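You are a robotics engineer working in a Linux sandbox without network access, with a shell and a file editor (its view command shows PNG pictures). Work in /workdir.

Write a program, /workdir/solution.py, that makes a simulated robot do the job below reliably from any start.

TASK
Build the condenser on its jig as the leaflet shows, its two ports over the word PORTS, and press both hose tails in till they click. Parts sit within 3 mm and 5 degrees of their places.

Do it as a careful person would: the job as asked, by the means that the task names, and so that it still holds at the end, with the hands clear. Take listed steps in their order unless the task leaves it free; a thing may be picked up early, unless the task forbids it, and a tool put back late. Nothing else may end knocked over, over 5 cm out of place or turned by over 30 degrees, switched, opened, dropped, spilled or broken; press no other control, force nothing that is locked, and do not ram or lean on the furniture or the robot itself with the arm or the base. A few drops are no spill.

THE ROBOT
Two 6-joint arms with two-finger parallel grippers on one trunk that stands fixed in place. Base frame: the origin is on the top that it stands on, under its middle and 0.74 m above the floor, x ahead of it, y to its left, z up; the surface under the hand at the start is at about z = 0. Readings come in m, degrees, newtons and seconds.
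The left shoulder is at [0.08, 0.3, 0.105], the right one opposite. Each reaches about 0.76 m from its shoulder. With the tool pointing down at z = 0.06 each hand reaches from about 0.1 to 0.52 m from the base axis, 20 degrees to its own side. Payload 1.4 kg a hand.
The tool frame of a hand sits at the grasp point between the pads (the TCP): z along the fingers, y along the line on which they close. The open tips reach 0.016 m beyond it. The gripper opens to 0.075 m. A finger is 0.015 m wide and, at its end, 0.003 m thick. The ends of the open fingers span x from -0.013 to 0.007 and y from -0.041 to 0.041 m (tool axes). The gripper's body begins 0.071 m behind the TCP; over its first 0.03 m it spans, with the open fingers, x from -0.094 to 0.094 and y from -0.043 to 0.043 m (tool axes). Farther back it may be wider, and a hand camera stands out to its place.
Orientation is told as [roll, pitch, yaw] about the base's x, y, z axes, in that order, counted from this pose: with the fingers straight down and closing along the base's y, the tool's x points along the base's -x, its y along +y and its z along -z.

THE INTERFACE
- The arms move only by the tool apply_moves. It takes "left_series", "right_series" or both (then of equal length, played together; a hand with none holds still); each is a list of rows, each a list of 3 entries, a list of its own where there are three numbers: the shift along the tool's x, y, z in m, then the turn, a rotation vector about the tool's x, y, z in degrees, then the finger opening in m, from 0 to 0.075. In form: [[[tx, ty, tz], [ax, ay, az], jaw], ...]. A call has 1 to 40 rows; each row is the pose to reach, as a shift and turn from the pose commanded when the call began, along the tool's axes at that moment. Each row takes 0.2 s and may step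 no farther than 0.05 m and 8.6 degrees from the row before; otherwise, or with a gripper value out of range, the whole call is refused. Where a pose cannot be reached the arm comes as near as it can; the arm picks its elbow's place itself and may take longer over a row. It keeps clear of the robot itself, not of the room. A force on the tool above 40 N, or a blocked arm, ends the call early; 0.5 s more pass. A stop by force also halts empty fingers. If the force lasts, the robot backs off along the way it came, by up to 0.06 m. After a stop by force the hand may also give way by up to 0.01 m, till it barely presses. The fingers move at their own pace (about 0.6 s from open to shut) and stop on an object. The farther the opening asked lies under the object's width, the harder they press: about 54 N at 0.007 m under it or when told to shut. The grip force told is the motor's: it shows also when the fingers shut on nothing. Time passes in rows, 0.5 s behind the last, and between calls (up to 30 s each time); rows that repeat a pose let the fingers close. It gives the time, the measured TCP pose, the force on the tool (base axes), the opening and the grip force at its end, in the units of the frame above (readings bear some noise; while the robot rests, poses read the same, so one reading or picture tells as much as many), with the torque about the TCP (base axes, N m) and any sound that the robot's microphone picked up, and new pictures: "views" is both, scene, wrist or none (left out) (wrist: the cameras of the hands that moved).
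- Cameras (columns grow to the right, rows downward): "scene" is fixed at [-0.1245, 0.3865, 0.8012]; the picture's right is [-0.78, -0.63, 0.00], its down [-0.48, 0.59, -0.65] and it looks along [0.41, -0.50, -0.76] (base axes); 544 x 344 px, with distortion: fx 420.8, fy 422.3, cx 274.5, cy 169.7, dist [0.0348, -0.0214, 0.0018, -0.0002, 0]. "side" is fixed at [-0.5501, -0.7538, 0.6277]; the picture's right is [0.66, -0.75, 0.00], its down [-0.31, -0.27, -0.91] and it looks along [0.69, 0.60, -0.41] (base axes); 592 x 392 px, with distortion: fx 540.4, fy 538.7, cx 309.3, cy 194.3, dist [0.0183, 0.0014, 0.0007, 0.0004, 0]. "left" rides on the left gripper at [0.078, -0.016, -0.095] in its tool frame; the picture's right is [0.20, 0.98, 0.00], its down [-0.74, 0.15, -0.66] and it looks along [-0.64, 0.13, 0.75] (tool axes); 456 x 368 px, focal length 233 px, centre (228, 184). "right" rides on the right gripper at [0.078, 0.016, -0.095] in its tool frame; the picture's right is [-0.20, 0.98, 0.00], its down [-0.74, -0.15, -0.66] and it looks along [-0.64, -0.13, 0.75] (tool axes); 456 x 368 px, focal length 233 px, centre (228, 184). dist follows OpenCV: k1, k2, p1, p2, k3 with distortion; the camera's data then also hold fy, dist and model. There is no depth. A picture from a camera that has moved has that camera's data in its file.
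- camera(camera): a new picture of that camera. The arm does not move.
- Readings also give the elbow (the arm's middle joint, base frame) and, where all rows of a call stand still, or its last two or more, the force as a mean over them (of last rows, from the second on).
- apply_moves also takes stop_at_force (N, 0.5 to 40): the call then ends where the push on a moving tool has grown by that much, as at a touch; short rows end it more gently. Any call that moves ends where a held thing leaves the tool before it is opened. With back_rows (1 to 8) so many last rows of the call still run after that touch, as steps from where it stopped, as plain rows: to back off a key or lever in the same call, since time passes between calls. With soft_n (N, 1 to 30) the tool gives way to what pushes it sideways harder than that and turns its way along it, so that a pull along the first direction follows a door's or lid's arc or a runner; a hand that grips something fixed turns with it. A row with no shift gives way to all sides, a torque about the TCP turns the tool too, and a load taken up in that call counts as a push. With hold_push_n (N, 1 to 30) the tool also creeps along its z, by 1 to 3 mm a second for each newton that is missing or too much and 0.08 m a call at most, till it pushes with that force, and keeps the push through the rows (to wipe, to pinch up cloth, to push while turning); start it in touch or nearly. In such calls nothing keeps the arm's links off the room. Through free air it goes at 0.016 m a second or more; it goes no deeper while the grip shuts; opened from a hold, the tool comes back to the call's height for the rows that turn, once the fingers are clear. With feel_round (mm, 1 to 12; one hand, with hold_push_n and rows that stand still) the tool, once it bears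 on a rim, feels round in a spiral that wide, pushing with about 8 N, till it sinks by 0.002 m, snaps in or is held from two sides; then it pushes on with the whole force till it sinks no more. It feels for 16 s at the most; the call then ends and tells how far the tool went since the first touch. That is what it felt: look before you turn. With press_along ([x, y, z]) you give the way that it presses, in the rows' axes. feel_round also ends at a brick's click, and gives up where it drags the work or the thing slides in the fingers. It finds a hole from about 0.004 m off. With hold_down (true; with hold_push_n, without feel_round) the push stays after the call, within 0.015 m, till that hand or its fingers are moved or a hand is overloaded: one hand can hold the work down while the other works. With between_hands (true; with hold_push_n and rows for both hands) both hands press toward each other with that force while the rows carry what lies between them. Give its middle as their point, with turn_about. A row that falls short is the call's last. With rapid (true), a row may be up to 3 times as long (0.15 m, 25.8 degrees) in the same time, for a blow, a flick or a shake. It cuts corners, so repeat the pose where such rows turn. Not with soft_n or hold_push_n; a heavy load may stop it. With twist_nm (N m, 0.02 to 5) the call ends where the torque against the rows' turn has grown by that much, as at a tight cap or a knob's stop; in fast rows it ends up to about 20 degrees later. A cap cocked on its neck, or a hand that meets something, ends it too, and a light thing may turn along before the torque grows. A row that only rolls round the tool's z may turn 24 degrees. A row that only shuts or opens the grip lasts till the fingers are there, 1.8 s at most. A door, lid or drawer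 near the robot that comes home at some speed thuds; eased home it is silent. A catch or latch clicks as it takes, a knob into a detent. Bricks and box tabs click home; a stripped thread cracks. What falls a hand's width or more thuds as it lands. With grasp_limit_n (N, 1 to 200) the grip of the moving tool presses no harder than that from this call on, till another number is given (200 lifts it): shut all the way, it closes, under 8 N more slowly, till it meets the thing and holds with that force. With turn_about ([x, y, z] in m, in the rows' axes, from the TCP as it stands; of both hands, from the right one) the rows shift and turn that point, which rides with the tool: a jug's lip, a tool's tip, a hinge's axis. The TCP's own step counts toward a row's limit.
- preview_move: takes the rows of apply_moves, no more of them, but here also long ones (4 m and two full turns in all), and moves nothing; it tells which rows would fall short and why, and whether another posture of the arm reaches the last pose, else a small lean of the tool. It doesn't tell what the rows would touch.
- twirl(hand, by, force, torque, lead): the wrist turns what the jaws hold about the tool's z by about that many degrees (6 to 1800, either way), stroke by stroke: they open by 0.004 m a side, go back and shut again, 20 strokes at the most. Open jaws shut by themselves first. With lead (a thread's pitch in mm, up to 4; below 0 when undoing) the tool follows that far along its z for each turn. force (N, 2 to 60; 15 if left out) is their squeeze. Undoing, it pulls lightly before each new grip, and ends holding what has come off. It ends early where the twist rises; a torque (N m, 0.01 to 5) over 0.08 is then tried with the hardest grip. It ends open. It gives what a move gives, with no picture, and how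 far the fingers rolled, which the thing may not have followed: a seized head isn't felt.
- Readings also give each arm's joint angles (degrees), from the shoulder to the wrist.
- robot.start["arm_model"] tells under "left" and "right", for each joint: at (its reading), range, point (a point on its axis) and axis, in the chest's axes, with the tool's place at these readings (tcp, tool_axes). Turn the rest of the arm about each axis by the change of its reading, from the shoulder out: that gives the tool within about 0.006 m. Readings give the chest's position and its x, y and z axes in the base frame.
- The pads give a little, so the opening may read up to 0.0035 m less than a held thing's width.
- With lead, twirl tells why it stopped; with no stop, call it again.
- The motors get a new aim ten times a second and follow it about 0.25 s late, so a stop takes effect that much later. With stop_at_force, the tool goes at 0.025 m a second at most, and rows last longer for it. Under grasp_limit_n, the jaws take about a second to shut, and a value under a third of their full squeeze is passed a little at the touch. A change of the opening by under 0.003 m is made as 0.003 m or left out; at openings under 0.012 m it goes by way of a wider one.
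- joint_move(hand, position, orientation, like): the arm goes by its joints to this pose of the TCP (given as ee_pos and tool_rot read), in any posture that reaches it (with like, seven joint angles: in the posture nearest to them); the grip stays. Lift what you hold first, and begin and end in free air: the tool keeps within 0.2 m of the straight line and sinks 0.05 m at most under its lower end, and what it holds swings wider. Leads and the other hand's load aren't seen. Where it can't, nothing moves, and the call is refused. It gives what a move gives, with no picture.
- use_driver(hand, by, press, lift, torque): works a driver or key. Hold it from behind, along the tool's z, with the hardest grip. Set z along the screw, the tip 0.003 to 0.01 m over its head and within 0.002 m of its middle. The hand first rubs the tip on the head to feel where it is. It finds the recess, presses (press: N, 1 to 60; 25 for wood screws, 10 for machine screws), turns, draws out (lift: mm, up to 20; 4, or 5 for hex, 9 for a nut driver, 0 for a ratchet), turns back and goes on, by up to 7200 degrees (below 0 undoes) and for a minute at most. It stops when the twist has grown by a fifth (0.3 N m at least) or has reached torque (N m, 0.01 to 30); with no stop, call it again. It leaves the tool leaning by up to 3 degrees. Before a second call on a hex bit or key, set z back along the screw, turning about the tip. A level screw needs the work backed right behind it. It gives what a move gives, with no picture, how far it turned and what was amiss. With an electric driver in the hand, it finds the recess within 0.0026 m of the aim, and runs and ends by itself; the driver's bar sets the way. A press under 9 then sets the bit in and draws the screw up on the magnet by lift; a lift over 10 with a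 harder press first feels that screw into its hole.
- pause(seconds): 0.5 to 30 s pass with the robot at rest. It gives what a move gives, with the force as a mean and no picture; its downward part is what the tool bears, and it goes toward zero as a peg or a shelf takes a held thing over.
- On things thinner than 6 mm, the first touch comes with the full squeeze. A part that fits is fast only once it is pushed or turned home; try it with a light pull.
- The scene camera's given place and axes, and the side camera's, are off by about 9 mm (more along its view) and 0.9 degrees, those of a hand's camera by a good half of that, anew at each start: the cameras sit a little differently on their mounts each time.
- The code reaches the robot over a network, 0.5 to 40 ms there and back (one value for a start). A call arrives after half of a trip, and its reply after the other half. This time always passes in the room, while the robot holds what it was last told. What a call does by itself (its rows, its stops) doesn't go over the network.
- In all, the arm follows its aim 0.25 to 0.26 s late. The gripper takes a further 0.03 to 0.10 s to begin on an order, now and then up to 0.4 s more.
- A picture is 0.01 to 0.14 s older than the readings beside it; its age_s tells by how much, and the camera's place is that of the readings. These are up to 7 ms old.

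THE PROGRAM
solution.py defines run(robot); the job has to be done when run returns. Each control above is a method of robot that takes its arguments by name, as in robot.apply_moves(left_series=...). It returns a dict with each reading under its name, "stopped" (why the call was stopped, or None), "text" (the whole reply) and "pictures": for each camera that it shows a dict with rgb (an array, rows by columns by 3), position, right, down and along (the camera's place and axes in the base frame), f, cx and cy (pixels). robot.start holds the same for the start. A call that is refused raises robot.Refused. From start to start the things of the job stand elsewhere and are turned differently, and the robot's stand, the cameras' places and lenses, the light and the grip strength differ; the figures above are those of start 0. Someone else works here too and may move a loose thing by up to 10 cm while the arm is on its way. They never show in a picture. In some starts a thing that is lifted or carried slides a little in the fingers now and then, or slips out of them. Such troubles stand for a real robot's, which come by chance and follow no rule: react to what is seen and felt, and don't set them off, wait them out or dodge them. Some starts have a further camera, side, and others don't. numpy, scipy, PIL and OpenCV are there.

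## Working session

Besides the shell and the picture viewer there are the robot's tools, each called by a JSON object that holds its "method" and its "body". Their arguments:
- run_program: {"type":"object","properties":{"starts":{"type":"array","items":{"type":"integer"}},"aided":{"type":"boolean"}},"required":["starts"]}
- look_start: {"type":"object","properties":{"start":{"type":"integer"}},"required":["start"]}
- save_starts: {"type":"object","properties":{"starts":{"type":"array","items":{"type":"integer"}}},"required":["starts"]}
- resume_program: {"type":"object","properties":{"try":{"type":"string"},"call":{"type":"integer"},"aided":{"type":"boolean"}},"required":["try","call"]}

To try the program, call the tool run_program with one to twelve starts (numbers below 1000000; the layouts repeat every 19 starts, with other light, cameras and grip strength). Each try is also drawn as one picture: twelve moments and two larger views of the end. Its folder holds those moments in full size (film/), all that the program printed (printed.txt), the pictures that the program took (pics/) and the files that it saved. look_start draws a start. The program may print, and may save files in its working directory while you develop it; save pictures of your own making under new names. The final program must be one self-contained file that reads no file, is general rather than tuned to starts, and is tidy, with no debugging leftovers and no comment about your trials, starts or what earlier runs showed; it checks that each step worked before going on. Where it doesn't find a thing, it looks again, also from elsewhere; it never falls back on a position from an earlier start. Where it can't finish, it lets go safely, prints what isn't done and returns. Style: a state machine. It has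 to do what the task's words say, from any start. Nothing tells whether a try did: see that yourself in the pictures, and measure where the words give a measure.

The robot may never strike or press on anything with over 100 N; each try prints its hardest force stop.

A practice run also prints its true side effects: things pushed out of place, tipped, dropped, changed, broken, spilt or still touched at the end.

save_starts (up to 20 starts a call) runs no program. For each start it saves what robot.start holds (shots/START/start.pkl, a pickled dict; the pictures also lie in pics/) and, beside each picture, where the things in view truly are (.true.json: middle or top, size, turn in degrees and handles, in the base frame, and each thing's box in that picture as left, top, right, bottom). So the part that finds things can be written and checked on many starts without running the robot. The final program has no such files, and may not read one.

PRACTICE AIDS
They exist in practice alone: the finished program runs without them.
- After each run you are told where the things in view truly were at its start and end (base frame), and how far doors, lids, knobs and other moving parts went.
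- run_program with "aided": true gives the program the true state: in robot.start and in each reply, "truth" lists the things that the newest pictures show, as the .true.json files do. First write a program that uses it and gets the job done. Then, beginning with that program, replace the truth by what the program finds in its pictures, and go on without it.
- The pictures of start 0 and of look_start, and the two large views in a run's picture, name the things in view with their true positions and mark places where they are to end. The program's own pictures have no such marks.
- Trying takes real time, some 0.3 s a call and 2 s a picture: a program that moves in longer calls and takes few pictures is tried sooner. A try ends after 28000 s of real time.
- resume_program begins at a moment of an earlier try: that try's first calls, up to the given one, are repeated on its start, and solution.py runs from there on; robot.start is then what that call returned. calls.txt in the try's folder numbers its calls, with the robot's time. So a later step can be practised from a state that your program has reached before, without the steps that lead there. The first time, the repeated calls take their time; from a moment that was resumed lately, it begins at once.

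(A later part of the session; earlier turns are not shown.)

```bash
cd /workdir && ls && wc -l src/*.py && cat src/p0_head.py src/p1_solids.py src/p2_parts.py
```

```text
__pycache__
ba.py
build.py
chk.py
core.py
dev.py
dev_run.py
devkit.py
dims.py
e1.py
e2.py
e3.py
e4.py
ed.py
fitm.py
kin.py
lay.py
lays
mont.py
opt_survey.py
pics
plot.py
runs
sfm.py
shots
solution.py
src
src_028
src_029
start0
t1.py
t10.py
t11.py
t12.py
t13.py
t14.py
t15.py
t16.py
t17.py
t18.py
t19.py
t2.py
t20.py
t21.py
t22.py
t23.py
t24.py
t25.py
t26.py
t3.py
t30.py
t31.py
t32.py
t33.py
t34.py
t35.py
t36.py
t37.py
t4.py
t40.py
t41.py
t42.py
t43.py
t44.py
t45.py
t46.py
t47.py
t48.py
t5.py
t6.py
t7.py
t8.py
t9.py
v
   121 src/p0_head.py
   176 src/p1_solids.py
    58 src/p2_parts.py
   279 src/p3_arm.py
   194 src/p4_room.py
   279 src/p5_view.py
   191 src/p6_fit.py
   206 src/p7_find.py
   224 src/p8_plan.py
   510 src/p9_job.py
  2238 total
"""Builds the tube condenser on its jig with two arms and their hand cameras.

The readings of the arms are off by degrees, so the program first calibrates
both arms against the room with their own cameras.  Every part is then found by
its colour, measured by fitting its outline, gripped, and aligned with its seat
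while both hand cameras watch.  A state machine runs the steps of the leaflet,
checks each one and goes back where one fails.
"""
import contextlib
import heapq
import itertools
from collections import Counter
from functools import cached_property

import cv2
import numpy as np
from scipy import ndimage, sparse
from scipy.linalg import block_diag
from scipy.sparse.csgraph import connected_components, dijkstra
from scipy.spatial import ConvexHull, cKDTree
from scipy.spatial.transform import Rotation

MM = 0.001
DEG = np.pi / 180
EX, EY, EZ = np.eye(3)


class Trouble(Exception):
    """A step did not work; the state machine decides how to go on."""


class NoWay(Trouble):
    """An arm has not moved, since no free way was found for it."""


# ---------------------------------------------------------------- geometry

def unit(v):
    return v / np.maximum(np.linalg.norm(v, axis=-1, keepdims=True), 1e-12)


def wrap(angle, period=2 * np.pi):
    return (angle + period / 2) % period - period / 2


def turn(vector):
    """Rotation matrices for rotation vectors."""
    vector = np.asarray(vector, float)
    return Rotation.from_rotvec(vector.reshape(-1, 3)).as_matrix().reshape(vector.shape + (3,))


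def pose(place=(0, 0, 0), axes=np.eye(3)):
    place, axes = np.asarray(place, float), np.asarray(axes, float)
    out = np.zeros(np.broadcast_shapes(place.shape[:-1], axes.shape[:-2]) + (4, 4))
    out[..., :3, :3], out[..., :3, 3], out[..., 3, 3] = axes, place, 1
    return out


def spin(angle, axis=EZ):
    return pose(axes=turn(np.multiply.outer(angle, axis)))


def inverse(frame):
    axes = np.swapaxes(frame[..., :3, :3], -1, -2)
    return pose(-(axes @ frame[..., :3, 3:])[..., 0], axes)


def carry(frame, points):
    """Points given in a frame, told in the frame's parent."""
    return points @ np.swapaxes(frame[..., :3, :3], -1, -2) + (
        frame[..., None, :3, 3] if np.ndim(points) > 1 else frame[..., :3, 3])


def offset(frame, origin):
    """Shift and rotation vector (parent's axes) that take origin to frame."""
    return np.r_[frame[:3, 3] - origin[:3, 3],
                 Rotation.from_matrix(frame[:3, :3] @ origin[:3, :3].T).as_rotvec()]


def nudged(frame, step):
    """The frame shifted and turned about its own origin, in its parent's axes."""
    step = np.asarray(step, float)
    return pose(frame[..., :3, 3] + step[..., :3], turn(step[..., 3:]) @ frame[..., :3, :3])


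def shifted(frame, shift):
    return pose(shift) @ frame


def squared(axes):
    left, _, right = np.linalg.svd(axes)
    return left @ right


def heading(vector):
    return np.arctan2(vector[1], vector[0])


def angle_about(axis, start, end):
    return np.arctan2(np.cross(start, end) @ axis,
                      np.sum(start * end, -1) - (start @ axis) * (end @ axis))


def freedom(shift, tilt, axes=np.eye(3)):
    """Columns that span how far a body may be shifted and turned along some axes."""
    return np.kron(np.eye(2), axes) * np.r_[np.broadcast_to(shift, 3), np.broadcast_to(tilt, 3)]


def about(twists, lever):
    """The same twists, told at a point that lies a lever away."""
    return np.r_[twists[:3] + np.cross(twists[3:].T, lever).T, twists[3:]]


def pointing(azimuth, tilt, roll=0.0):
    """Tool pose that leans from straight down toward an azimuth.

    With a positive tilt the hand's camera is below the fingers, with a negative
    one it is above them and the fingers point the other way."""
    return spin(azimuth) @ spin(np.pi - np.asarray(tilt), EY) @ spin(roll)


# ------------------------------------------------------------------ solids

SPACING = 9 * MM      # of the points that stand for a solid's skin


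def ball_round(points):
    centre = (points.min(0) + points.max(0)) / 2
    return centre, np.linalg.norm(points - centre, axis=1).max() + 1 * MM


class Block:
    """A convex solid given by its corners."""

    def __init__(self, corners):
        self.corners = np.asarray(corners, float)
        self.ball = ball_round(self.corners)
        planes = ConvexHull(self.corners).equations
        self.planes = planes[np.unique(planes.round(5) + 0.0, axis=0, return_index=True)[1]]
        on = np.abs(self.corners @ self.planes[:, :3].T + self.planes[:, 3]) < 1e-6
        self.edges = [(a, b, np.flatnonzero(on[a] & on[b]))
                      for a, b in itertools.combinations(range(len(on)), 2)
                      if (on[a] & on[b]).sum() == 2]

    @classmethod
    def box(cls, xs, ys, zs):
        return cls(list(itertools.product(xs, ys, zs)))

    def gap(self, columns):
        """About how far outside it points lie; they come as columns."""
        return (self.planes[:, :3] @ columns + self.planes[:, 3:]).max(0)

    @cached_property
    def skin(self):
        """Points along the edges."""
        ends = [(self.corners[a], self.corners[b]) for a, b, _ in self.edges]
        return np.concatenate([np.linspace(a, b, int(np.linalg.norm(b - a) / SPACING) + 2)
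                               for a, b in ends])

    def filling(self):
        """Points throughout a block whose corners are ordered as those of a box."""
        points = self.corners.reshape(2, 2, 2, 3)
        for _ in range(3):
            count = int(np.linalg.norm(points[1] - points[0], axis=-1).max() / (1.5 * SPACING)) + 2
            points = np.linspace(points[0], points[1], count, axis=2)
        return points.reshape(-1, 3)

    def hit(self, eye, rays):
        """How far along each ray the solid is met."""
        slope = rays @ self.planes[:, :3].T
        reach = -(self.planes[:, :3] @ eye + self.planes[:, 3]) / np.where(slope == 0, 1e-12, slope)
        enter = np.where(slope < 0, reach, -np.inf).max(1)
        leave = np.where(slope >= 0, reach, np.inf).min(1)
        return np.where((enter <= leave) & (enter > 0), enter, np.inf)

    def outline(self, eye, spacing):
        """Points and tangents of the edges that face the eye."""
        facing = self.planes[:, :3] @ eye + self.planes[:, 3] > 0
        return [stroke(self.corners[a], self.corners[b], spacing)
                for a, b, faces in self.edges if facing[faces].any()]


class Lathe:
    """A turned solid: a profile of (radius, height) pairs round the z of a frame.

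    Its visible rims are the profile's points, unless others are named; holes
    are (x, y, radius) of bores through its flat faces."""

    def __init__(self, profile, frame=np.eye(4), rims=None, holes=()):
        self.profile = np.asarray(profile, float)
        self.frame, self.back, self.holes = frame, inverse(frame), holes
        self.rims = [(0, 0, r, z) for r, z in (profile if rims is None else rims) if r > 0]
        self.rims += [(x, y, r, z) for x, y, r in holes for z in np.unique(self.profile[:, 1])]
        hull = ConvexHull(np.r_[self.profile, self.profile * (-1, 1)])
        self.lines = hull.equations[hull.equations[:, 0] > -1e-6]
        levels, radii = np.array(sorted((z, r) for r, z in hull.points[hull.vertices] if r > 0)).T
        heights = np.linspace(levels[0], levels[-1], int(np.ptp(levels) / SPACING / 2) + 2)
        self.skin = carry(frame, np.concatenate([ring(0, 0, np.interp(z, levels, radii), z, SPACING)[0]
                                                 for z in np.union1d(heights, levels)]))
        self.ball = ball_round(self.skin)

    def gap(self, columns):
        x, y, z = self.back[:3, :3] @ columns + self.back[:3, 3:]
        return (self.lines[:, :2] @ [np.sqrt(x * x + y * y), z] + self.lines[:, 2:]).max(0)

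    def hit(self, eye, rays):
        eye, rays = carry(self.back, eye), rays @ self.frame[:3, :3]
        nearest = np.full(len(rays), np.inf)
        for (r0, z0), (r1, z1) in zip(self.profile, self.profile[1:]):
            if z0 == z1:
                reach = (z0 - eye[2]) / np.where(rays[:, 2] == 0, 1e-12, rays[:, 2])
                x, y = (eye[:2] + reach[:, None] * rays[:, :2]).T
                inside = np.abs(np.hypot(x, y) - (r0 + r1) / 2) <= abs(r1 - r0) / 2
                for hx, hy, radius in self.holes:
                    inside &= np.hypot(x - hx, y - hy) > radius
                found = [(reach, inside)]
            else:
                flare = (r1 - r0) / (z1 - z0)
                at_eye = r0 + flare * (eye[2] - z0)
                a = rays[:, 0] ** 2 + rays[:, 1] ** 2 - (flare * rays[:, 2]) ** 2 + 1e-14
                b = rays[:, :2] @ eye[:2] - at_eye * flare * rays[:, 2]
                square = b * b - a * (eye[:2] @ eye[:2] - at_eye ** 2)
                root = np.sqrt(np.maximum(square, 0))
                found = [(reach, (square > 0) & (np.abs(eye[2] + reach * rays[:, 2] - (z0 + z1) / 2)
                                                 <= abs(z1 - z0) / 2))
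                         for reach in ((-b - root) / a, (-b + root) / a)]
            for reach, inside in found:
                nearest = np.where(inside & (reach > 0), np.minimum(reach, nearest), nearest)
        return nearest

    def outline(self, eye, spacing):
        """Points and tangents of the rims and of the flanks' silhouettes."""
        eye = carry(self.back, eye)
        lines = [ring(*rim, spacing) for rim in self.rims]
        for (r0, z0), (r1, z1) in zip(self.profile, self.profile[1:]):
            if z1 > z0:
                cosine = (r0 + (r1 - r0) / (z1 - z0) * (eye[2] - z0)) / max(np.hypot(*eye[:2]), 1e-9)
                for angle in heading(eye) + np.array([-1, 1]) * np.arccos(cosine) if abs(cosine) < 1 else ():
                    out = np.array([np.cos(angle), np.sin(angle), 0])
                    lines.append(stroke(r0 * out + z0 * EZ, r1 * out + z1 * EZ, spacing))
        return [(carry(self.frame, points), tangents @ self.frame[:3, :3].T) for points, tangents in lines]


def stroke(start, end, spacing):
    count = max(int(np.linalg.norm(end - start) / spacing), 1)
    along = (np.arange(count)[:, None] + 0.5) / count
    return start + along * (end - start), np.tile(unit(end - start), (count, 1))


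def ring(x, y, radius, z, spacing):
    angle = np.linspace(0, 2 * np.pi, max(int(2 * np.pi * radius / spacing), 8), endpoint=False)
    cos, sin = np.cos(angle), np.sin(angle)
    return (np.c_[x + radius * cos, y + radius * sin, np.full(len(angle), z)],
            np.c_[-sin, cos, 0 * angle])


def pipe(outer, inner, low, high, frame=np.eye(4)):
    return Lathe([(inner, low), (outer, low), (outer, high), (inner, high), (inner, low)], frame,
                 rims=[(inner, low), (outer, low), (outer, high), (inner, high)])


class Body:
    """Solids that move together, with their pose in the base frame."""

    def __init__(self, kind, solids, frame=np.eye(4)):
        self.kind, self.solids, self.frame = kind, solids, frame

    def at(self, frame):
        return Body(self.kind, self.solids, frame)

    @property
    def place(self):
        return self.frame[:3, 3]

    def gap(self, points):
        columns = self.frame[:3, :3].T @ (points - self.place).reshape(-1, 3).T
        return np.min([solid.gap(columns) for solid in self.solids], axis=0).reshape(points.shape[:-1])

    def skin(self):
        return carry(self.frame, np.concatenate([solid.skin for solid in self.solids]))

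    def hit(self, eye, rays):
        eye, rays = carry(inverse(self.frame), eye), rays @ self.frame[:3, :3]
        nearest = np.full(len(rays), np.inf)
        for solid in self.solids:
            centre, radius = solid.ball
            near = np.flatnonzero((rays @ (centre - eye)) ** 2 > np.sum((centre - eye) ** 2) - radius ** 2)
            if len(near):
                nearest[near] = np.minimum(nearest[near], solid.hit(eye, rays[near]))
        return nearest

    def outline(self, eye, spacing):
        eye = carry(inverse(self.frame), eye)
        lines = [line for solid in self.solids for line in solid.outline(eye, spacing)]
        points, tangents = map(np.concatenate, zip(*lines))
        return carry(self.frame, points), tangents @ self.frame[:3, :3].T

# ------------------------------------------------------------------- parts

def mm(*values):
    return np.array(values, float) * MM


CORNERS = np.array([(1, 1), (-1, 1), (-1, -1), (1, -1)])
PINS = CORNERS * 10.3 * MM
PEGS = mm(-72, -24, 24, 72)
PORTS = [pose(z * EZ) @ spin(90 * DEG, EY) for z in mm(28, 78)]
HEXAGON = [(11 * np.cos(a), 11 * np.sin(a), z) for a in np.arange(30, 360, 60) * DEG for z in (0, 14.2)]
LABEL = Block.box(mm(39.5, 55.5), mm(-30, 30), mm(11.4, 11.7))

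# Things stand on their origin.  The jacket's ports and the jig's label lie along x.
# A hose tail's origin is at its shoulder, and z points to its barbed end.
MODELS = {
    "tube": [pipe(*mm(8, 7, 0, 120))],
    "collar": [pipe(*mm(29, 27.5, 0, 31)),
               Lathe(mm((0, 14), (27.5, 14), (27.5, 17), (0, 17)), rims=mm((27.4, 14), (27.4, 17)),
                     holes=[(x, y, 8.5 * MM) for x, y in PINS])],
    "jacket": [pipe(*mm(27, 25.3, 0, 106))] + [pipe(*mm(8.3, 7, 26, 47), port) for port in PORTS],
    "cone": [Lathe(mm((27, 0), (27, 22), (12, 48)), rims=mm((27, 0))),
             Lathe(mm((12, 48), (12, 66), (10.6, 66), (10.6, 48)), rims=mm((12, 66), (10.6, 66)))],
    "tail": [Block(mm(*HEXAGON)), Lathe(mm((0, -11.3), (6, -11.3), (6, 0))),
             Lathe(mm((5.9, 14.2), (5.9, 29.5), (5.2, 35.5), (0, 35.5)),
                   rims=mm((3.8, 35.5), (5.2, 35.5), (5.9, 14.2)))],
    "board": [Block.box(mm(-100, 100), mm(-30, 30), mm(0, 16))],
    "peg": [Lathe(mm((6, 0), (6, 25), (0, 25)))],
    "jig": [Block.box(mm(-60, 60), mm(-65, 65), mm(0, 11.5)), LABEL] + [
        Lathe(mm((8, 12), (8, 22), (6.9, 22), (6.9, 74), (4.1, 82), (0, 82)), pose((x, y, 0)),
              rims=mm((8, 12), (8, 22), (4.1, 82))) for x, y in PINS],
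    "leaflet": [Block([(x, y, z) for y in mm(-210, 210) for x, z in mm((-97, 0), (56, 265), (97, 0))])],
}
COLOURED = ("tube", "collar", "jacket", "cone", "tail", "board", "peg")
LYING = pose(mm(12, 0, 9.5)) @ spin(-90 * DEG, EY)      # a hose tail on a flat of its hexagon
# Parts that look the same when they are turned end for end.
FLIPS = {kind: pose(length * MM * EZ) @ spin(np.pi, EX)
         for kind, length in (("tube", 120), ("collar", 31), ("jacket", 106))}
# The angles from upright at which parts come to rest, and for some how they are then rolled.
SLOPES = {"tube": [90], "collar": [0, 180, 90], "jacket": [0, 180, 90], "cone": [0, 90, 108.8], "tail": [90]}
ROLLS = {"jacket": [-65.5, 65.5], "tail": range(0, 360, 60)}
SPINS = {"collar": range(0, 90, 15)}      # about its axis, which only a close look tells apart


def part(kind, frame=np.eye(4)):
    return Body(kind, MODELS[kind], frame)


def rest_on_table(body):
    """Where a part is found nearly at rest on the table, sets it right there."""
    axis, skin = body.frame[:3, 2], body.skin()
    if skin[:, 2].min() < 6 * MM:
        miss = min(np.array(SLOPES[body.kind]) * DEG - np.arccos(np.clip(axis[2], -1, 1)), key=abs)
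        if abs(miss) < 4 * DEG:
            centre = pose(skin.mean(0))
            body.frame = centre @ spin(miss, unit(np.cross(EZ, axis))) @ inverse(centre) @ body.frame
        body.frame = shifted(body.frame, -body.skin()[:, 2].min() * EZ)
```

```bash
cd /workdir && cat src/p3_arm.py src/p4_room.py
```

```text
# -------------------------------------------------------------------- arms

JOINTS = [0, 1, 3, 4, 5, 6]
OPEN = 0.075
ROLL_AXIS = np.array([-0.044, 0, 0])      # a point on the wrist's roll axis, tool frame
# A finger's sections: height along the tool, its back edge, its thickness.
FINGER = np.array([(16, -4, 3), (0, -17, 6), (-20, -40, 13), (-35, -61, 20),
                   (-45, -95, 24), (-56, -95, 25)]) * MM
# Masses (kg) of the links beyond the shoulder, and how the joints give (rad per N m).
LINK_MASSES = np.array([1.1, 0.7, 0.45, 0.4, 0.65])
JOINT_GIVE = np.array([0, 0.08, 0.05, 0.16, 0.62, 0.1]) * DEG
BASE_PLAY = 0.14 * DEG
# How far each joint lags behind its command: without load, and per N m.
LAG = np.array([0.33, 0.15, 0.15, 0.35, 0.38, 0.38]) * DEG
LAG_PER_LOAD = 0.1 * DEG
SOFTNESS = np.array([0.85, 0.95, 0.95, 5.2, 5.6, 7.5]) * DEG      # how far a command must lead for 1 N m


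def hand_solids(opening):
    """The gripper without its camera, in the tool frame."""
    solids = [Block.box((-0.094, 0.005), (-0.043, 0.043), (-0.082, -0.066))]
    for side, rack in ((1, (-0.04, 0.005)), (-1, (-0.094, -0.048))):
        pad = side * opening / 2
        for sections in zip(FINGER, FINGER[1:]):
            solids.append(Block([(x, pad + side * y, z) for z, back, thick in sections
                                 for x in (back, 0.005) for y in (0, thick)]))
        solids.append(Block.box((-0.094, 0.005), (pad, pad + side * 0.025), (-0.066, -0.056)))
        solids.append(Block.box(rack, (pad, pad - side * 0.04), (-0.066, -0.056)))
    return solids


class Chain:
    """The ideal joints of one arm, as the start's arm model gives them."""

    def __init__(self, model, chest):
        self.home = np.array(model["at"])[JOINTS] * DEG
        self.limits = np.array(model["range"])[JOINTS] * DEG
        self.points = np.array(model["point"])[JOINTS] + chest
        self.axes = unit(np.array(model["axis"])[JOINTS])
        self.home_tool = pose(model["tcp"] + chest, squared(np.array(model["tool_axes"]).T))
        self.wrist = self.points[5] + self.axes[5] * ((self.points[4] - self.points[5]) @ self.axes[5])

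    def links(self, q):
        """How each link has moved from its place at the start: (..., 6, 4, 4)."""
        axes = turn((q - self.home)[..., None] * self.axes)
        moves = pose(self.points - (axes @ self.points[..., None])[..., 0], axes)
        for joint in range(1, 6):
            moves[..., joint, :, :] = moves[..., joint - 1, :, :] @ moves[..., joint, :, :]
        return moves

    def tool(self, q):
        return self.links(q)[..., 5, :, :] @ self.home_tool

    def hinges(self, q):
        """A point on each joint's axis, and the axis."""
        links = self.links(q)
        return ((links[..., :3, :3] @ self.points[..., None])[..., 0] + links[..., :3, 3],
                (links[..., :3, :3] @ self.axes[..., None])[..., 0])

    def solve(self, tool):
        """Joint angles for tool poses; NaN too far out, or with the wrist over the foot."""
        upright, pitch, _, _, yaw, roll = self.axes
        foot, shoulder, elbow, knuckle = self.points[:4]
        move = tool @ inverse(self.home_tool)
        wrist = carry(move, self.wrist)
        swing = angle_about(upright, self.wrist - foot, wrist - foot)
        unswing = turn(-np.multiply.outer(swing, upright))
        axes = unswing @ move[..., :3, :3]
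        wrist = foot + (unswing @ (wrist - foot)[..., None])[..., 0]
        lever = pitch @ np.cross(yaw, roll)
        side = np.arcsin(np.clip(axes @ roll @ pitch / lever, -1, 1)) - np.arctan(pitch @ roll / lever)
        sideways = turn(np.multiply.outer(side, yaw))
        dip = angle_about(pitch, sideways @ roll, axes @ roll)
        dipped = turn(np.multiply.outer(dip, pitch))
        twist = angle_about(roll, yaw, np.swapaxes(dipped @ sideways, -1, -2) @ axes @ yaw)
        reach = wrist - dipped @ (self.wrist - knuckle) - shoulder
        upper, fore = elbow - shoulder, knuckle - elbow
        cosine = (np.sum(reach ** 2, -1) - upper @ upper - fore @ fore) / (
            2 * np.linalg.norm(upper) * np.linalg.norm(fore))
        fold = np.arccos(np.clip(cosine, -1, 1)) - angle_about(pitch, upper, fore)
        lift = angle_about(pitch, upper + turn(np.multiply.outer(fold, pitch)) @ fore, reach)
        q = wrap(self.home + np.stack([swing, lift, fold, dip - lift - fold, side, twist], -1))
        steady = np.hypot(*np.moveaxis(wrist - foot, -1, 0)[:2]) > 0.045
        return np.where(((np.abs(cosine) < 1) & steady)[..., None], q, np.nan)

    def outreach(self, q):
        """How far the wrist stands out in front of the foot's axis."""
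        return carry(self.links(q * (np.arange(6) > 0))[..., 5, :, :], self.wrist)[..., 0] - self.points[0, 0]

    def slack(self, q):
        """Distance to the nearest joint limit."""
        return np.nan_to_num(np.minimum(q - self.limits[:, 0], self.limits[:, 1] - q).min(-1), nan=-1)

    def weight(self, q):
        """Torque of the arm's own weight on each joint."""
        points, axes = self.hinges(q)
        hand = carry(self.tool(q), np.array([-0.035, 0, -0.09]))
        centres = np.stack([points[..., 1:3, :].mean(-2), points[..., 2:4, :].mean(-2),
                            points[..., 4, :], points[..., 5, :], hand], -2)
        moments = np.cross(centres[..., None, :, :] - points[..., None, :], -9.81 * EZ)
        borne = LINK_MASSES * (np.arange(1, 6) >= np.arange(6)[:, None])
        return np.sum(np.sum(moments * borne[..., None], -2) * axes, -1)


class Arm:
    """One arm: where it truly is, what room it takes, and how it is driven.

    Joint angles q are always as the motors read them; poses are true ones."""

    def __init__(self, robot, side):
        self.robot, self.side = robot, side
        self.chain = Chain(robot.start["arm_model"][side], np.array(robot.start["chest position"]))
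        self.base, self.zero, self.give, self.play = np.eye(4), np.zeros(6), JOINT_GIVE.copy(), 0.0
        self.q, self.clicked = self.chain.home.copy(), False
        self.note(robot.start)
        self.command, self.jaw, self.load = self.q.copy(), OPEN, None
        self.told_mount = inverse(self.chain.tool(self.q)) @ told_pose(robot.start["pictures"][side])
        self.mount = self.told_mount.copy()
        self.shapes, self.other = {}, None

    # Where it is.

    def note(self, reply):
        def told(name):
            return reply[f"{self.side}_{name}"]
        axes = Rotation.from_euler("xyz", told("tool_rot"), degrees=True).as_matrix()
        q = self.chain.solve(pose(told("ee_pos"), axes @ np.diag([-1.0, 1, -1])))
        coarse = np.array(told("joint angles"))[JOINTS] * DEG
        q = q if np.all(np.abs(q - coarse) < 0.5 * DEG) else coarse
        self.play = np.clip(self.play - (q[0] - self.q[0]), -BASE_PLAY, BASE_PLAY)
        self.q, self.width, self.force = q, told("grip_width"), np.array(told("force"))
        self.reply = reply
        self.clicked |= any(sound in reply["text"] for sound in ("snap", "click"))

    def bent(self, q):
        return q + self.zero + self.give * self.chain.weight(q)

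    def true_joints(self):
        return self.bent(self.q) + self.play * np.eye(6)[0]

    @property
    def tool(self):
        return self.base @ self.chain.tool(self.true_joints())

    def solve(self, tool):
        """Readings that put the tool truly at these poses; NaN out of reach."""
        q = self.chain.solve(inverse(self.base) @ tool)
        guess = np.nan_to_num(q) - self.zero
        return q - (self.bent(guess) - guess)

    # What room it takes.

    def shape(self, opening):
        """The hand's solids and points on them, in the tool frame."""
        key = round(opening * 500)
        if key not in self.shapes:
            solids = hand_solids(key / 500)
            lens = self.told_mount
            cube = Block.box((-0.013, 0.013), (-0.013, 0.013), (-0.024, 0.0))
            stalk = np.linspace(ROLL_AXIS - 0.103 * EZ, lens[:3, 3] - 0.01 * lens[:3, 2], 18)
            skin = np.concatenate([solid.filling() for solid in solids]
                                  + [carry(lens, cube.filling()), stalk + 5 * MM * EZ])
            skin = skin[np.unique((skin / (5 * MM)).round(), axis=0, return_index=True)[1]]
            tips = [solid.skin for solid in solids if solid.corners[:, 2].max() > -1 * MM]
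            self.shapes[key] = solids, np.concatenate([skin] + tips)
        return self.shapes[key]

    def hand(self):
        return Body("hand", self.shape(self.width)[0], self.tool)

    def balls(self, q):
        """Centres (..., n, 3) and radii of spheres that cover the arm up to the gripper."""
        q = self.bent(q)
        points, axes = self.chain.hinges(q)
        shoulder, elbow, knuckle, motor = np.moveaxis(points[..., 1:5, :], -2, 0)
        tool = self.chain.tool(q)
        wrist = carry(self.chain.links(q)[..., 5, :, :], self.chain.wrist)
        bend = elbow + 0.05 * np.cross(unit(knuckle - elbow), axes[..., 2, :])
        balls = [(shoulder + k / 4 * (elbow - shoulder), 0.05) for k in range(5)]
        balls += [(bend + k / 5 * (knuckle - bend), 0.045) for k in range(6)]
        balls += [(wrist + 0.065 * unit(motor - wrist), 0.042), (wrist, 0.04)]
        balls += [(carry(tool, ROLL_AXIS + z * EZ), 0.035) for z in (-0.13, -0.1)]
        centres, radii = zip(*balls)
        return carry(self.base, np.stack(centres, -2)), np.array(radii)

    def cloud(self, q, opening, load):
        """Points (..., n, 3) on the hand and its load (a body in the tool frame)."""
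        skin = self.shape(opening)[1]
        if load is not None:
            skin = np.concatenate([skin, load.skin()])
        return carry(self.base @ self.chain.tool(self.bent(q)), skin)

    # How it is driven.

    def drive(self, waypoints, **options):
        """Commands these joint angles, one a row; tells whether all were played."""
        for first in range(0, len(waypoints), 40):
            batch = np.asarray(waypoints[first:first + 40])
            steps = inverse(self.chain.tool(self.command)) @ self.chain.tool(batch)
            turns = Rotation.from_matrix(steps[:, :3, :3]).as_rotvec(degrees=True)
            rows = [[step[:3, 3].tolist(), vector.tolist(), self.jaw] for step, vector in zip(steps, turns)]
            try:
                self.note(self.robot.apply_moves(**{self.side + "_series": rows}, **options))
            except self.robot.Refused as refusal:
                raise Trouble(f"a move was refused: {refusal}") from None
            stopped = self.reply["stopped"] or "hand out of reach" in self.reply["text"]
            self.command = (self.q if stopped else batch[-1]).copy()
            if self.load and self.width < 5 * MM:
                kind, self.load = self.load.kind, None
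                raise Trouble(f"the {kind} has slipped out of the fingers")
            if stopped:
                return False
        return True

    def sweep(self, goal):
        """Goes by the joints, easing in and out."""
        tools = self.chain.tool(np.linspace(self.command, goal, 21))
        steps = np.array([offset(b, a) for a, b in zip(tools, tools[1:])])
        rows = 20 * max(np.linalg.norm(steps[:, :3], axis=1).max() / 0.027,
                        np.linalg.norm(steps[:, 3:], axis=1).max() / (5 * DEG))
        ease = (1 - np.cos(np.linspace(0, np.pi, int(rows) + 3)[1:, None])) / 2
        if not self.drive(self.command + ease * (goal - self.command)):
            raise Trouble(f"the {self.side} arm was stopped on its way")

    def follow(self, tools, **options):
        """Takes the tool through poses, one a row; the command leads by the joints' lag.

        Returns how far the joints end up from their goal."""
        way = self.solve(tools)
        if self.chain.slack(way).min() < 0.3 * DEG:
            raise Trouble(f"the {self.side} arm cannot reach")
        lag = LAG + LAG_PER_LOAD * np.abs(self.chain.weight(self.q))
        lead, command = np.clip(self.command - self.q, -lag, lag), []
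        for goal, move in zip(way, np.diff(way, axis=0, prepend=[self.q])):
            lead = lead + np.minimum(np.abs(move) / (0.15 * DEG), 1) * (np.sign(move) * lag - lead)
            command.append(goal + lead)
        low, high = self.chain.limits.T
        if not self.drive(np.clip(command, low + 0.3 * DEG, high - 0.3 * DEG), **options):
            raise Trouble(f"the {self.side} arm was stopped")
        return self.q + self.play * np.eye(6)[0] - way[-1]

    def glide(self, tool, pace=0.01):
        """Goes straight to a pose through free air, and learns by how much its commands miss."""
        step = offset(tool, self.tool)
        rows = int(max(np.linalg.norm(step[:3]) / pace, np.linalg.norm(step[3:]) / (4 * DEG))) + 2
        miss = self.follow(nudged(self.tool, np.linspace(0, 1, rows + 1)[1:, None] * step))
        self.command = self.command + 0.5 * np.clip(miss, -1 * DEG, 1 * DEG)

    def settle(self, tool, near=1.2 * MM):
        """Glides to a pose, and again while it is not near enough."""
        for _ in range(4):
            self.glide(tool)
            if np.linalg.norm(offset(tool, self.tool)[:3]) < near:
                break

    def push(self, tool, force, point):
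        """Holds a pose and pushes from there with a force that acts at a point."""
        goal = self.solve(tool)
        points, axes = self.chain.hinges(self.bent(goal))
        torques = np.cross(axes @ self.base[:3, :3].T, point - carry(self.base, points)) @ force
        low, high = self.chain.limits.T
        command = np.clip(goal + SOFTNESS * torques, low + 0.3 * DEG, high - 0.3 * DEG)
        rows = int(np.abs(command - self.command).max() / (3 * DEG)) + 2
        return self.drive(np.r_[np.linspace(self.command, command, rows)[1:], [command] * 3])

    def grip(self, opening, **options):
        self.jaw = float(np.clip(opening, 0, OPEN))
        self.drive([self.command] * 5, **options)

    def look(self):
        """A picture taken at rest."""
        self.drive([self.command], views="wrist")
        return View(self, self.reply["pictures"][self.side])


def told_pose(picture):
    return pose(picture["position"], squared(np.c_[picture["right"], picture["down"], picture["along"]]))



# -------------------------------------------------------- room and routes

LEVERS = np.array([0.45, 0.45, 0.4, 0.25, 0.2, 0.13])     # m that the hand goes per rad
PARK = np.array([0, -3, 83, 70, 90, 0]) * DEG
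MARGIN = 0.025
CRUISE, HIGH_CRUISE = 0.11, 0.16      # the second while it is not known where things stand
WALLS = Body("walls", [Block.box((0.72, 2), (-2, 2), (-1, 2)), Block.box((-2, 2), (0.53, 2), (-1, 2))])
OWN_MARGIN = 0.017      # what the robot itself keeps between a hand and its arm
FOOT = [Lathe(mm((0, 0), (55, 0), (55, 120), (0, 120))), Block.box(mm(-38, 38), mm(-103, 103), mm(0, 8))]


def travel(a, b):
    return np.linalg.norm((a - b) * LEVERS, axis=-1)


def post(x, y, radius, height):
    return Body("post", [Lathe([(0, 0), (radius, 0), (radius, height), (0, height)])],
                pose((x, y, 0)))


def gaps(bodies, points):
    """For each cloud of points, its distance from each body; rough where that is large."""
    found = np.stack([body.gap(points[:, ::23]).min(1) for body in bodies], 1)
    for k, body in enumerate(bodies):
        near = found[:, k] < 0.07
        if near.any():
            found[near, k] = body.gap(points[near]).min(1)
    return found


def apart(points, centres, radii):
    """Distance of each point from the nearest sphere."""
    squares = (np.sum(points ** 2, -1)[..., None, :] + np.sum(centres ** 2, -1)[..., None]
               - 2 * centres @ np.swapaxes(points, -1, -2))
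    return (np.sqrt(np.maximum(squares, 0)) - radii[:, None]).min(-2)


class Room:
    """What stands about, and ways for the arms between it."""

    def __init__(self, arms):
        self.arms, self.things = arms, []
        self.pole = [post(-0.02, 0, 0.065, 0.05), post(-0.02, 0, 0.035, 0.9)]
        self.cruise = CRUISE      # on their way, the hands stay above this height
        self.chance = np.random.default_rng(0)

    @property
    def feet(self):
        return [Body("foot", FOOT, arm.base @ pose(arm.chain.points[0] * (1, 1, 0))) for arm in self.arms]

    def clearances(self, arm, q, opening, load=None, ignore=(), mate=None):
        """For each q, how far an arm with its hand and load is from the table (first)
        and from each other thing.  The other arm counts where its q is given."""
        cloud = arm.cloud(q, opening, load)
        centres, radii = arm.balls(q)
        bodies = [WALLS] + self.pole + [thing for thing in self.things if thing not in ignore]
        found = [cloud[..., 2], (centres[..., 2] - radii)[:, 1:], arm.chain.outreach(q)[:, None] - 0.02,
                 apart(cloud[:, ::3], centres[:, :5], radii[:5]) - OWN_MARGIN,
                 apart(centres[:, 9:], centres[:, :5], radii[:5]) - radii[9:] + 0.008]
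        if mate is not None:
            other = arm.other
            its_cloud = other.cloud(mate, other.width, other.load).reshape(-1, 3)
            its_centres, its_radii = other.balls(np.atleast_2d(mate))
            its_balls = its_centres.reshape(-1, 3), np.tile(its_radii, len(its_centres))
            near = [apart(cloud[:, ::3], *its_balls), apart(centres, *its_balls) - radii,
                    apart(its_cloud[::3], centres, radii),
                    cKDTree(its_cloud).query(cloud[:, ::2], distance_upper_bound=0.08)[0]]
            found.append(np.concatenate(near, 1) - 0.015)
        by_arm = [(body.gap(centres) - radii)[:, 1:].min(1) for body in bodies]
        return np.c_[np.stack([gap.min(1) for gap in found], 1), gaps(self.feet, cloud) - OWN_MARGIN,
                     np.minimum(gaps(bodies, cloud), np.transpose(by_arm))]

    def withdraw(self, arm, rise=0.0):
        """Draws a hand straight out of a tight place, by the way that leaves most room.

        rise is what height counts for, beside room."""
        tool, lengths = arm.tool, np.arange(0, 0.16, 0.008)
        directions = np.r_[BALL[BALL[:, 2] >= 0], tool[:3, :3].T, -tool[:3, :3].T]
        tools = pose(directions[:, None] * lengths[:, None]) @ tool
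        q = arm.solve(tools)
        able = np.logical_and.accumulate(arm.chain.slack(q) > 1 * DEG, axis=1)
        able[:, 0] = True
        found = self.clearances(arm, q[able], max(arm.jaw, arm.width), arm.load, mate=arm.other.q)
        room, squeeze = np.zeros(able.shape), np.full(able.shape, np.inf)
        room[able] = np.minimum(found.min(1), MARGIN) + rise * np.minimum(found[:, 0], self.cruise)
        squeeze[able] = np.maximum(np.minimum(found[0], 8 * MM) - found, 0).max(1)
        score = room - 3 * np.maximum.accumulate(squeeze, axis=1) - 0.04 * lengths
        best = np.unravel_index(score.argmax(), score.shape)
        note("  withdraw", directions[best[0]], lengths[best[1]] / MM, room[best] / MM)
        if best[1]:
            arm.glide(tools[best])

    def go(self, arm, goal):
        """Takes an arm to some joint angles; where no way is found, it looks for a tighter one."""
        if travel(arm.q, goal) < 0.01:
            return
        for care in (1, 0.7, 0.5):
            route = Lane(self, arm, goal, care).route()
            if route is not None:
                note("  route", care, len(route))
                for q in route:
                    arm.sweep(q)
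                return
        raise NoWay(f"the {arm.side} arm has no free way")


class Lane:
    """Where an arm may go on its way to a goal.  Near the way's ends it may be as tight as they are."""

    def __init__(self, room, arm, goal, care):
        self.room, self.arm, self.care, self.ends = room, arm, care, np.array([arm.q, goal])
        self.at_ends = self.clearances(self.ends)

    def clearances(self, q):
        arm = self.arm
        found = self.room.clearances(arm, q, max(arm.jaw, arm.width), arm.load, mate=arm.other.q)
        return np.c_[found, found[:, 0] - self.room.cruise + MARGIN]

    def free(self, q):
        eased = self.at_ends - 2 * MM / self.care + 0.15 * self.care ** 2 * travel(q[:, None], self.ends)[..., None]
        return np.all(self.clearances(q) >= np.minimum(eased.min(1), self.care * MARGIN), axis=1)

    def advance(self, starts, goals):
        """How far (0 to 1) the arm gets from each start straight toward its goal."""
        steps = 0.012 / np.maximum(travel(starts, goals), 1e-6)
        done, going = np.zeros(len(starts)), np.arange(len(starts))
        while len(going):
            shares = np.minimum(done[going, None] + np.outer(steps[going], np.arange(1, 40 // len(going) + 3)), 1)
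            q = starts[going, None] + shares[..., None] * (goals - starts)[going, None]
            free = np.logical_and.accumulate(self.free(q.reshape(-1, 6)).reshape(shares.shape), axis=1)
            done[going] = np.maximum(done[going], (shares * free).max(1))
            going = going[free[:, -1] & (shares[:, -1] < 1)]
        return done

    def aims(self, nodes):
        """Joint angles to try: straight out of a way's end at first, then at random."""
        arm, chance = self.arm, self.room.chance
        if len(nodes) == 1:
            tool, steps = arm.base @ arm.chain.tool(arm.bent(nodes[0])), np.outer(mm(30, 60, 100, 150), EZ)
            aims = np.r_[arm.solve(pose(steps) @ tool), arm.solve(tool @ pose(-steps)), [PARK]]
        else:
            aims = np.zeros((0, 6))
        between = self.ends[0] + chance.uniform(size=(8, 1)) * (self.ends[1] - self.ends[0])
        between[:, 1] -= chance.uniform(0, 0.6, len(between))
        near = np.r_[between, nodes[chance.integers(len(nodes), size=14)], [PARK, PARK]]
        aims = np.r_[aims, near + chance.normal(size=near.shape) * chance.uniform(0.1, 0.45, (len(near), 1))]
        return aims[arm.chain.slack(aims) > 3 * DEG]

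    def route(self):
        """Joint angles to go through, from two trees that grow toward each other; or None."""
        if self.advance(self.ends[:1], self.ends[1:])[0] == 1:
            return self.ends[1:]
        trees = [[end[None]] for end in self.ends]      # each branch is a way from its root

        def grow(tree, aims):
            tips = np.array([branch[-1] for branch in tree])
            nearest = travel(aims[:, None], tips).argmin(1)
            shares = self.advance(tips[nearest], aims)
            reached = tips[nearest] + shares[:, None] * (aims - tips[nearest])
            branches = [np.r_[tree[k], [q]] for k, q in zip(nearest, reached)]
            tree += [branch for branch in branches if travel(*branch[-2:]) > 0.02]
            return branches, shares

        for side in (0, 1) * 8:
            branches = grow(trees[side], self.aims(np.array([branch[-1] for branch in trees[side]])))[0]
            if branches:
                mates, shares = grow(trees[1 - side], np.array([branch[-1] for branch in branches]))
                ways = [np.r_[a, b[-2::-1]][::1 - 2 * side] for a, b, share in zip(branches, mates, shares) if share == 1]
                if ways:
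                    return self.shortened(min(ways, key=lambda way: travel(way[1:], way[:-1]).sum()))

    def shortened(self, way):
        way = np.concatenate([way[:1]] + [np.linspace(a, b, int(travel(a, b) / 0.1) + 2)[1:] for a, b in zip(way, way[1:])])
        route = []
        while len(way) > 1:
            reached = self.advance(np.tile(way[0], (len(way) - 1, 1)), way[1:]) == 1
            way = way[1 + np.flatnonzero(reached).max(initial=0):]
            route.append(way[0])
        return route


def vantages(arm, point, distances):
    """Joint angles from which a hand's camera has a point in the open part of its picture."""
    grid = np.meshgrid(np.arange(-180, 180, 15) * DEG, np.arange(5, 90, 10) * DEG,
                       np.arange(-100, 101, 25) * DEG, distances, [-0.45, 0, 0.45])
    azimuth, tilt, roll, distance, aside = (values.ravel() for values in grid)
    sight = pointing(azimuth, tilt, roll + 90 * DEG)
    eye = sight @ spin(-aside, EY) @ spin(-0.4 + 0.3 * np.abs(aside), EX)
    eye[:, :3, 3] = point - distance[:, None] * sight[:, :3, 2]
    q = arm.solve(eye @ inverse(arm.mount))
    good = arm.chain.slack(q) > 3 * DEG
    return q[good], eye[good]
```

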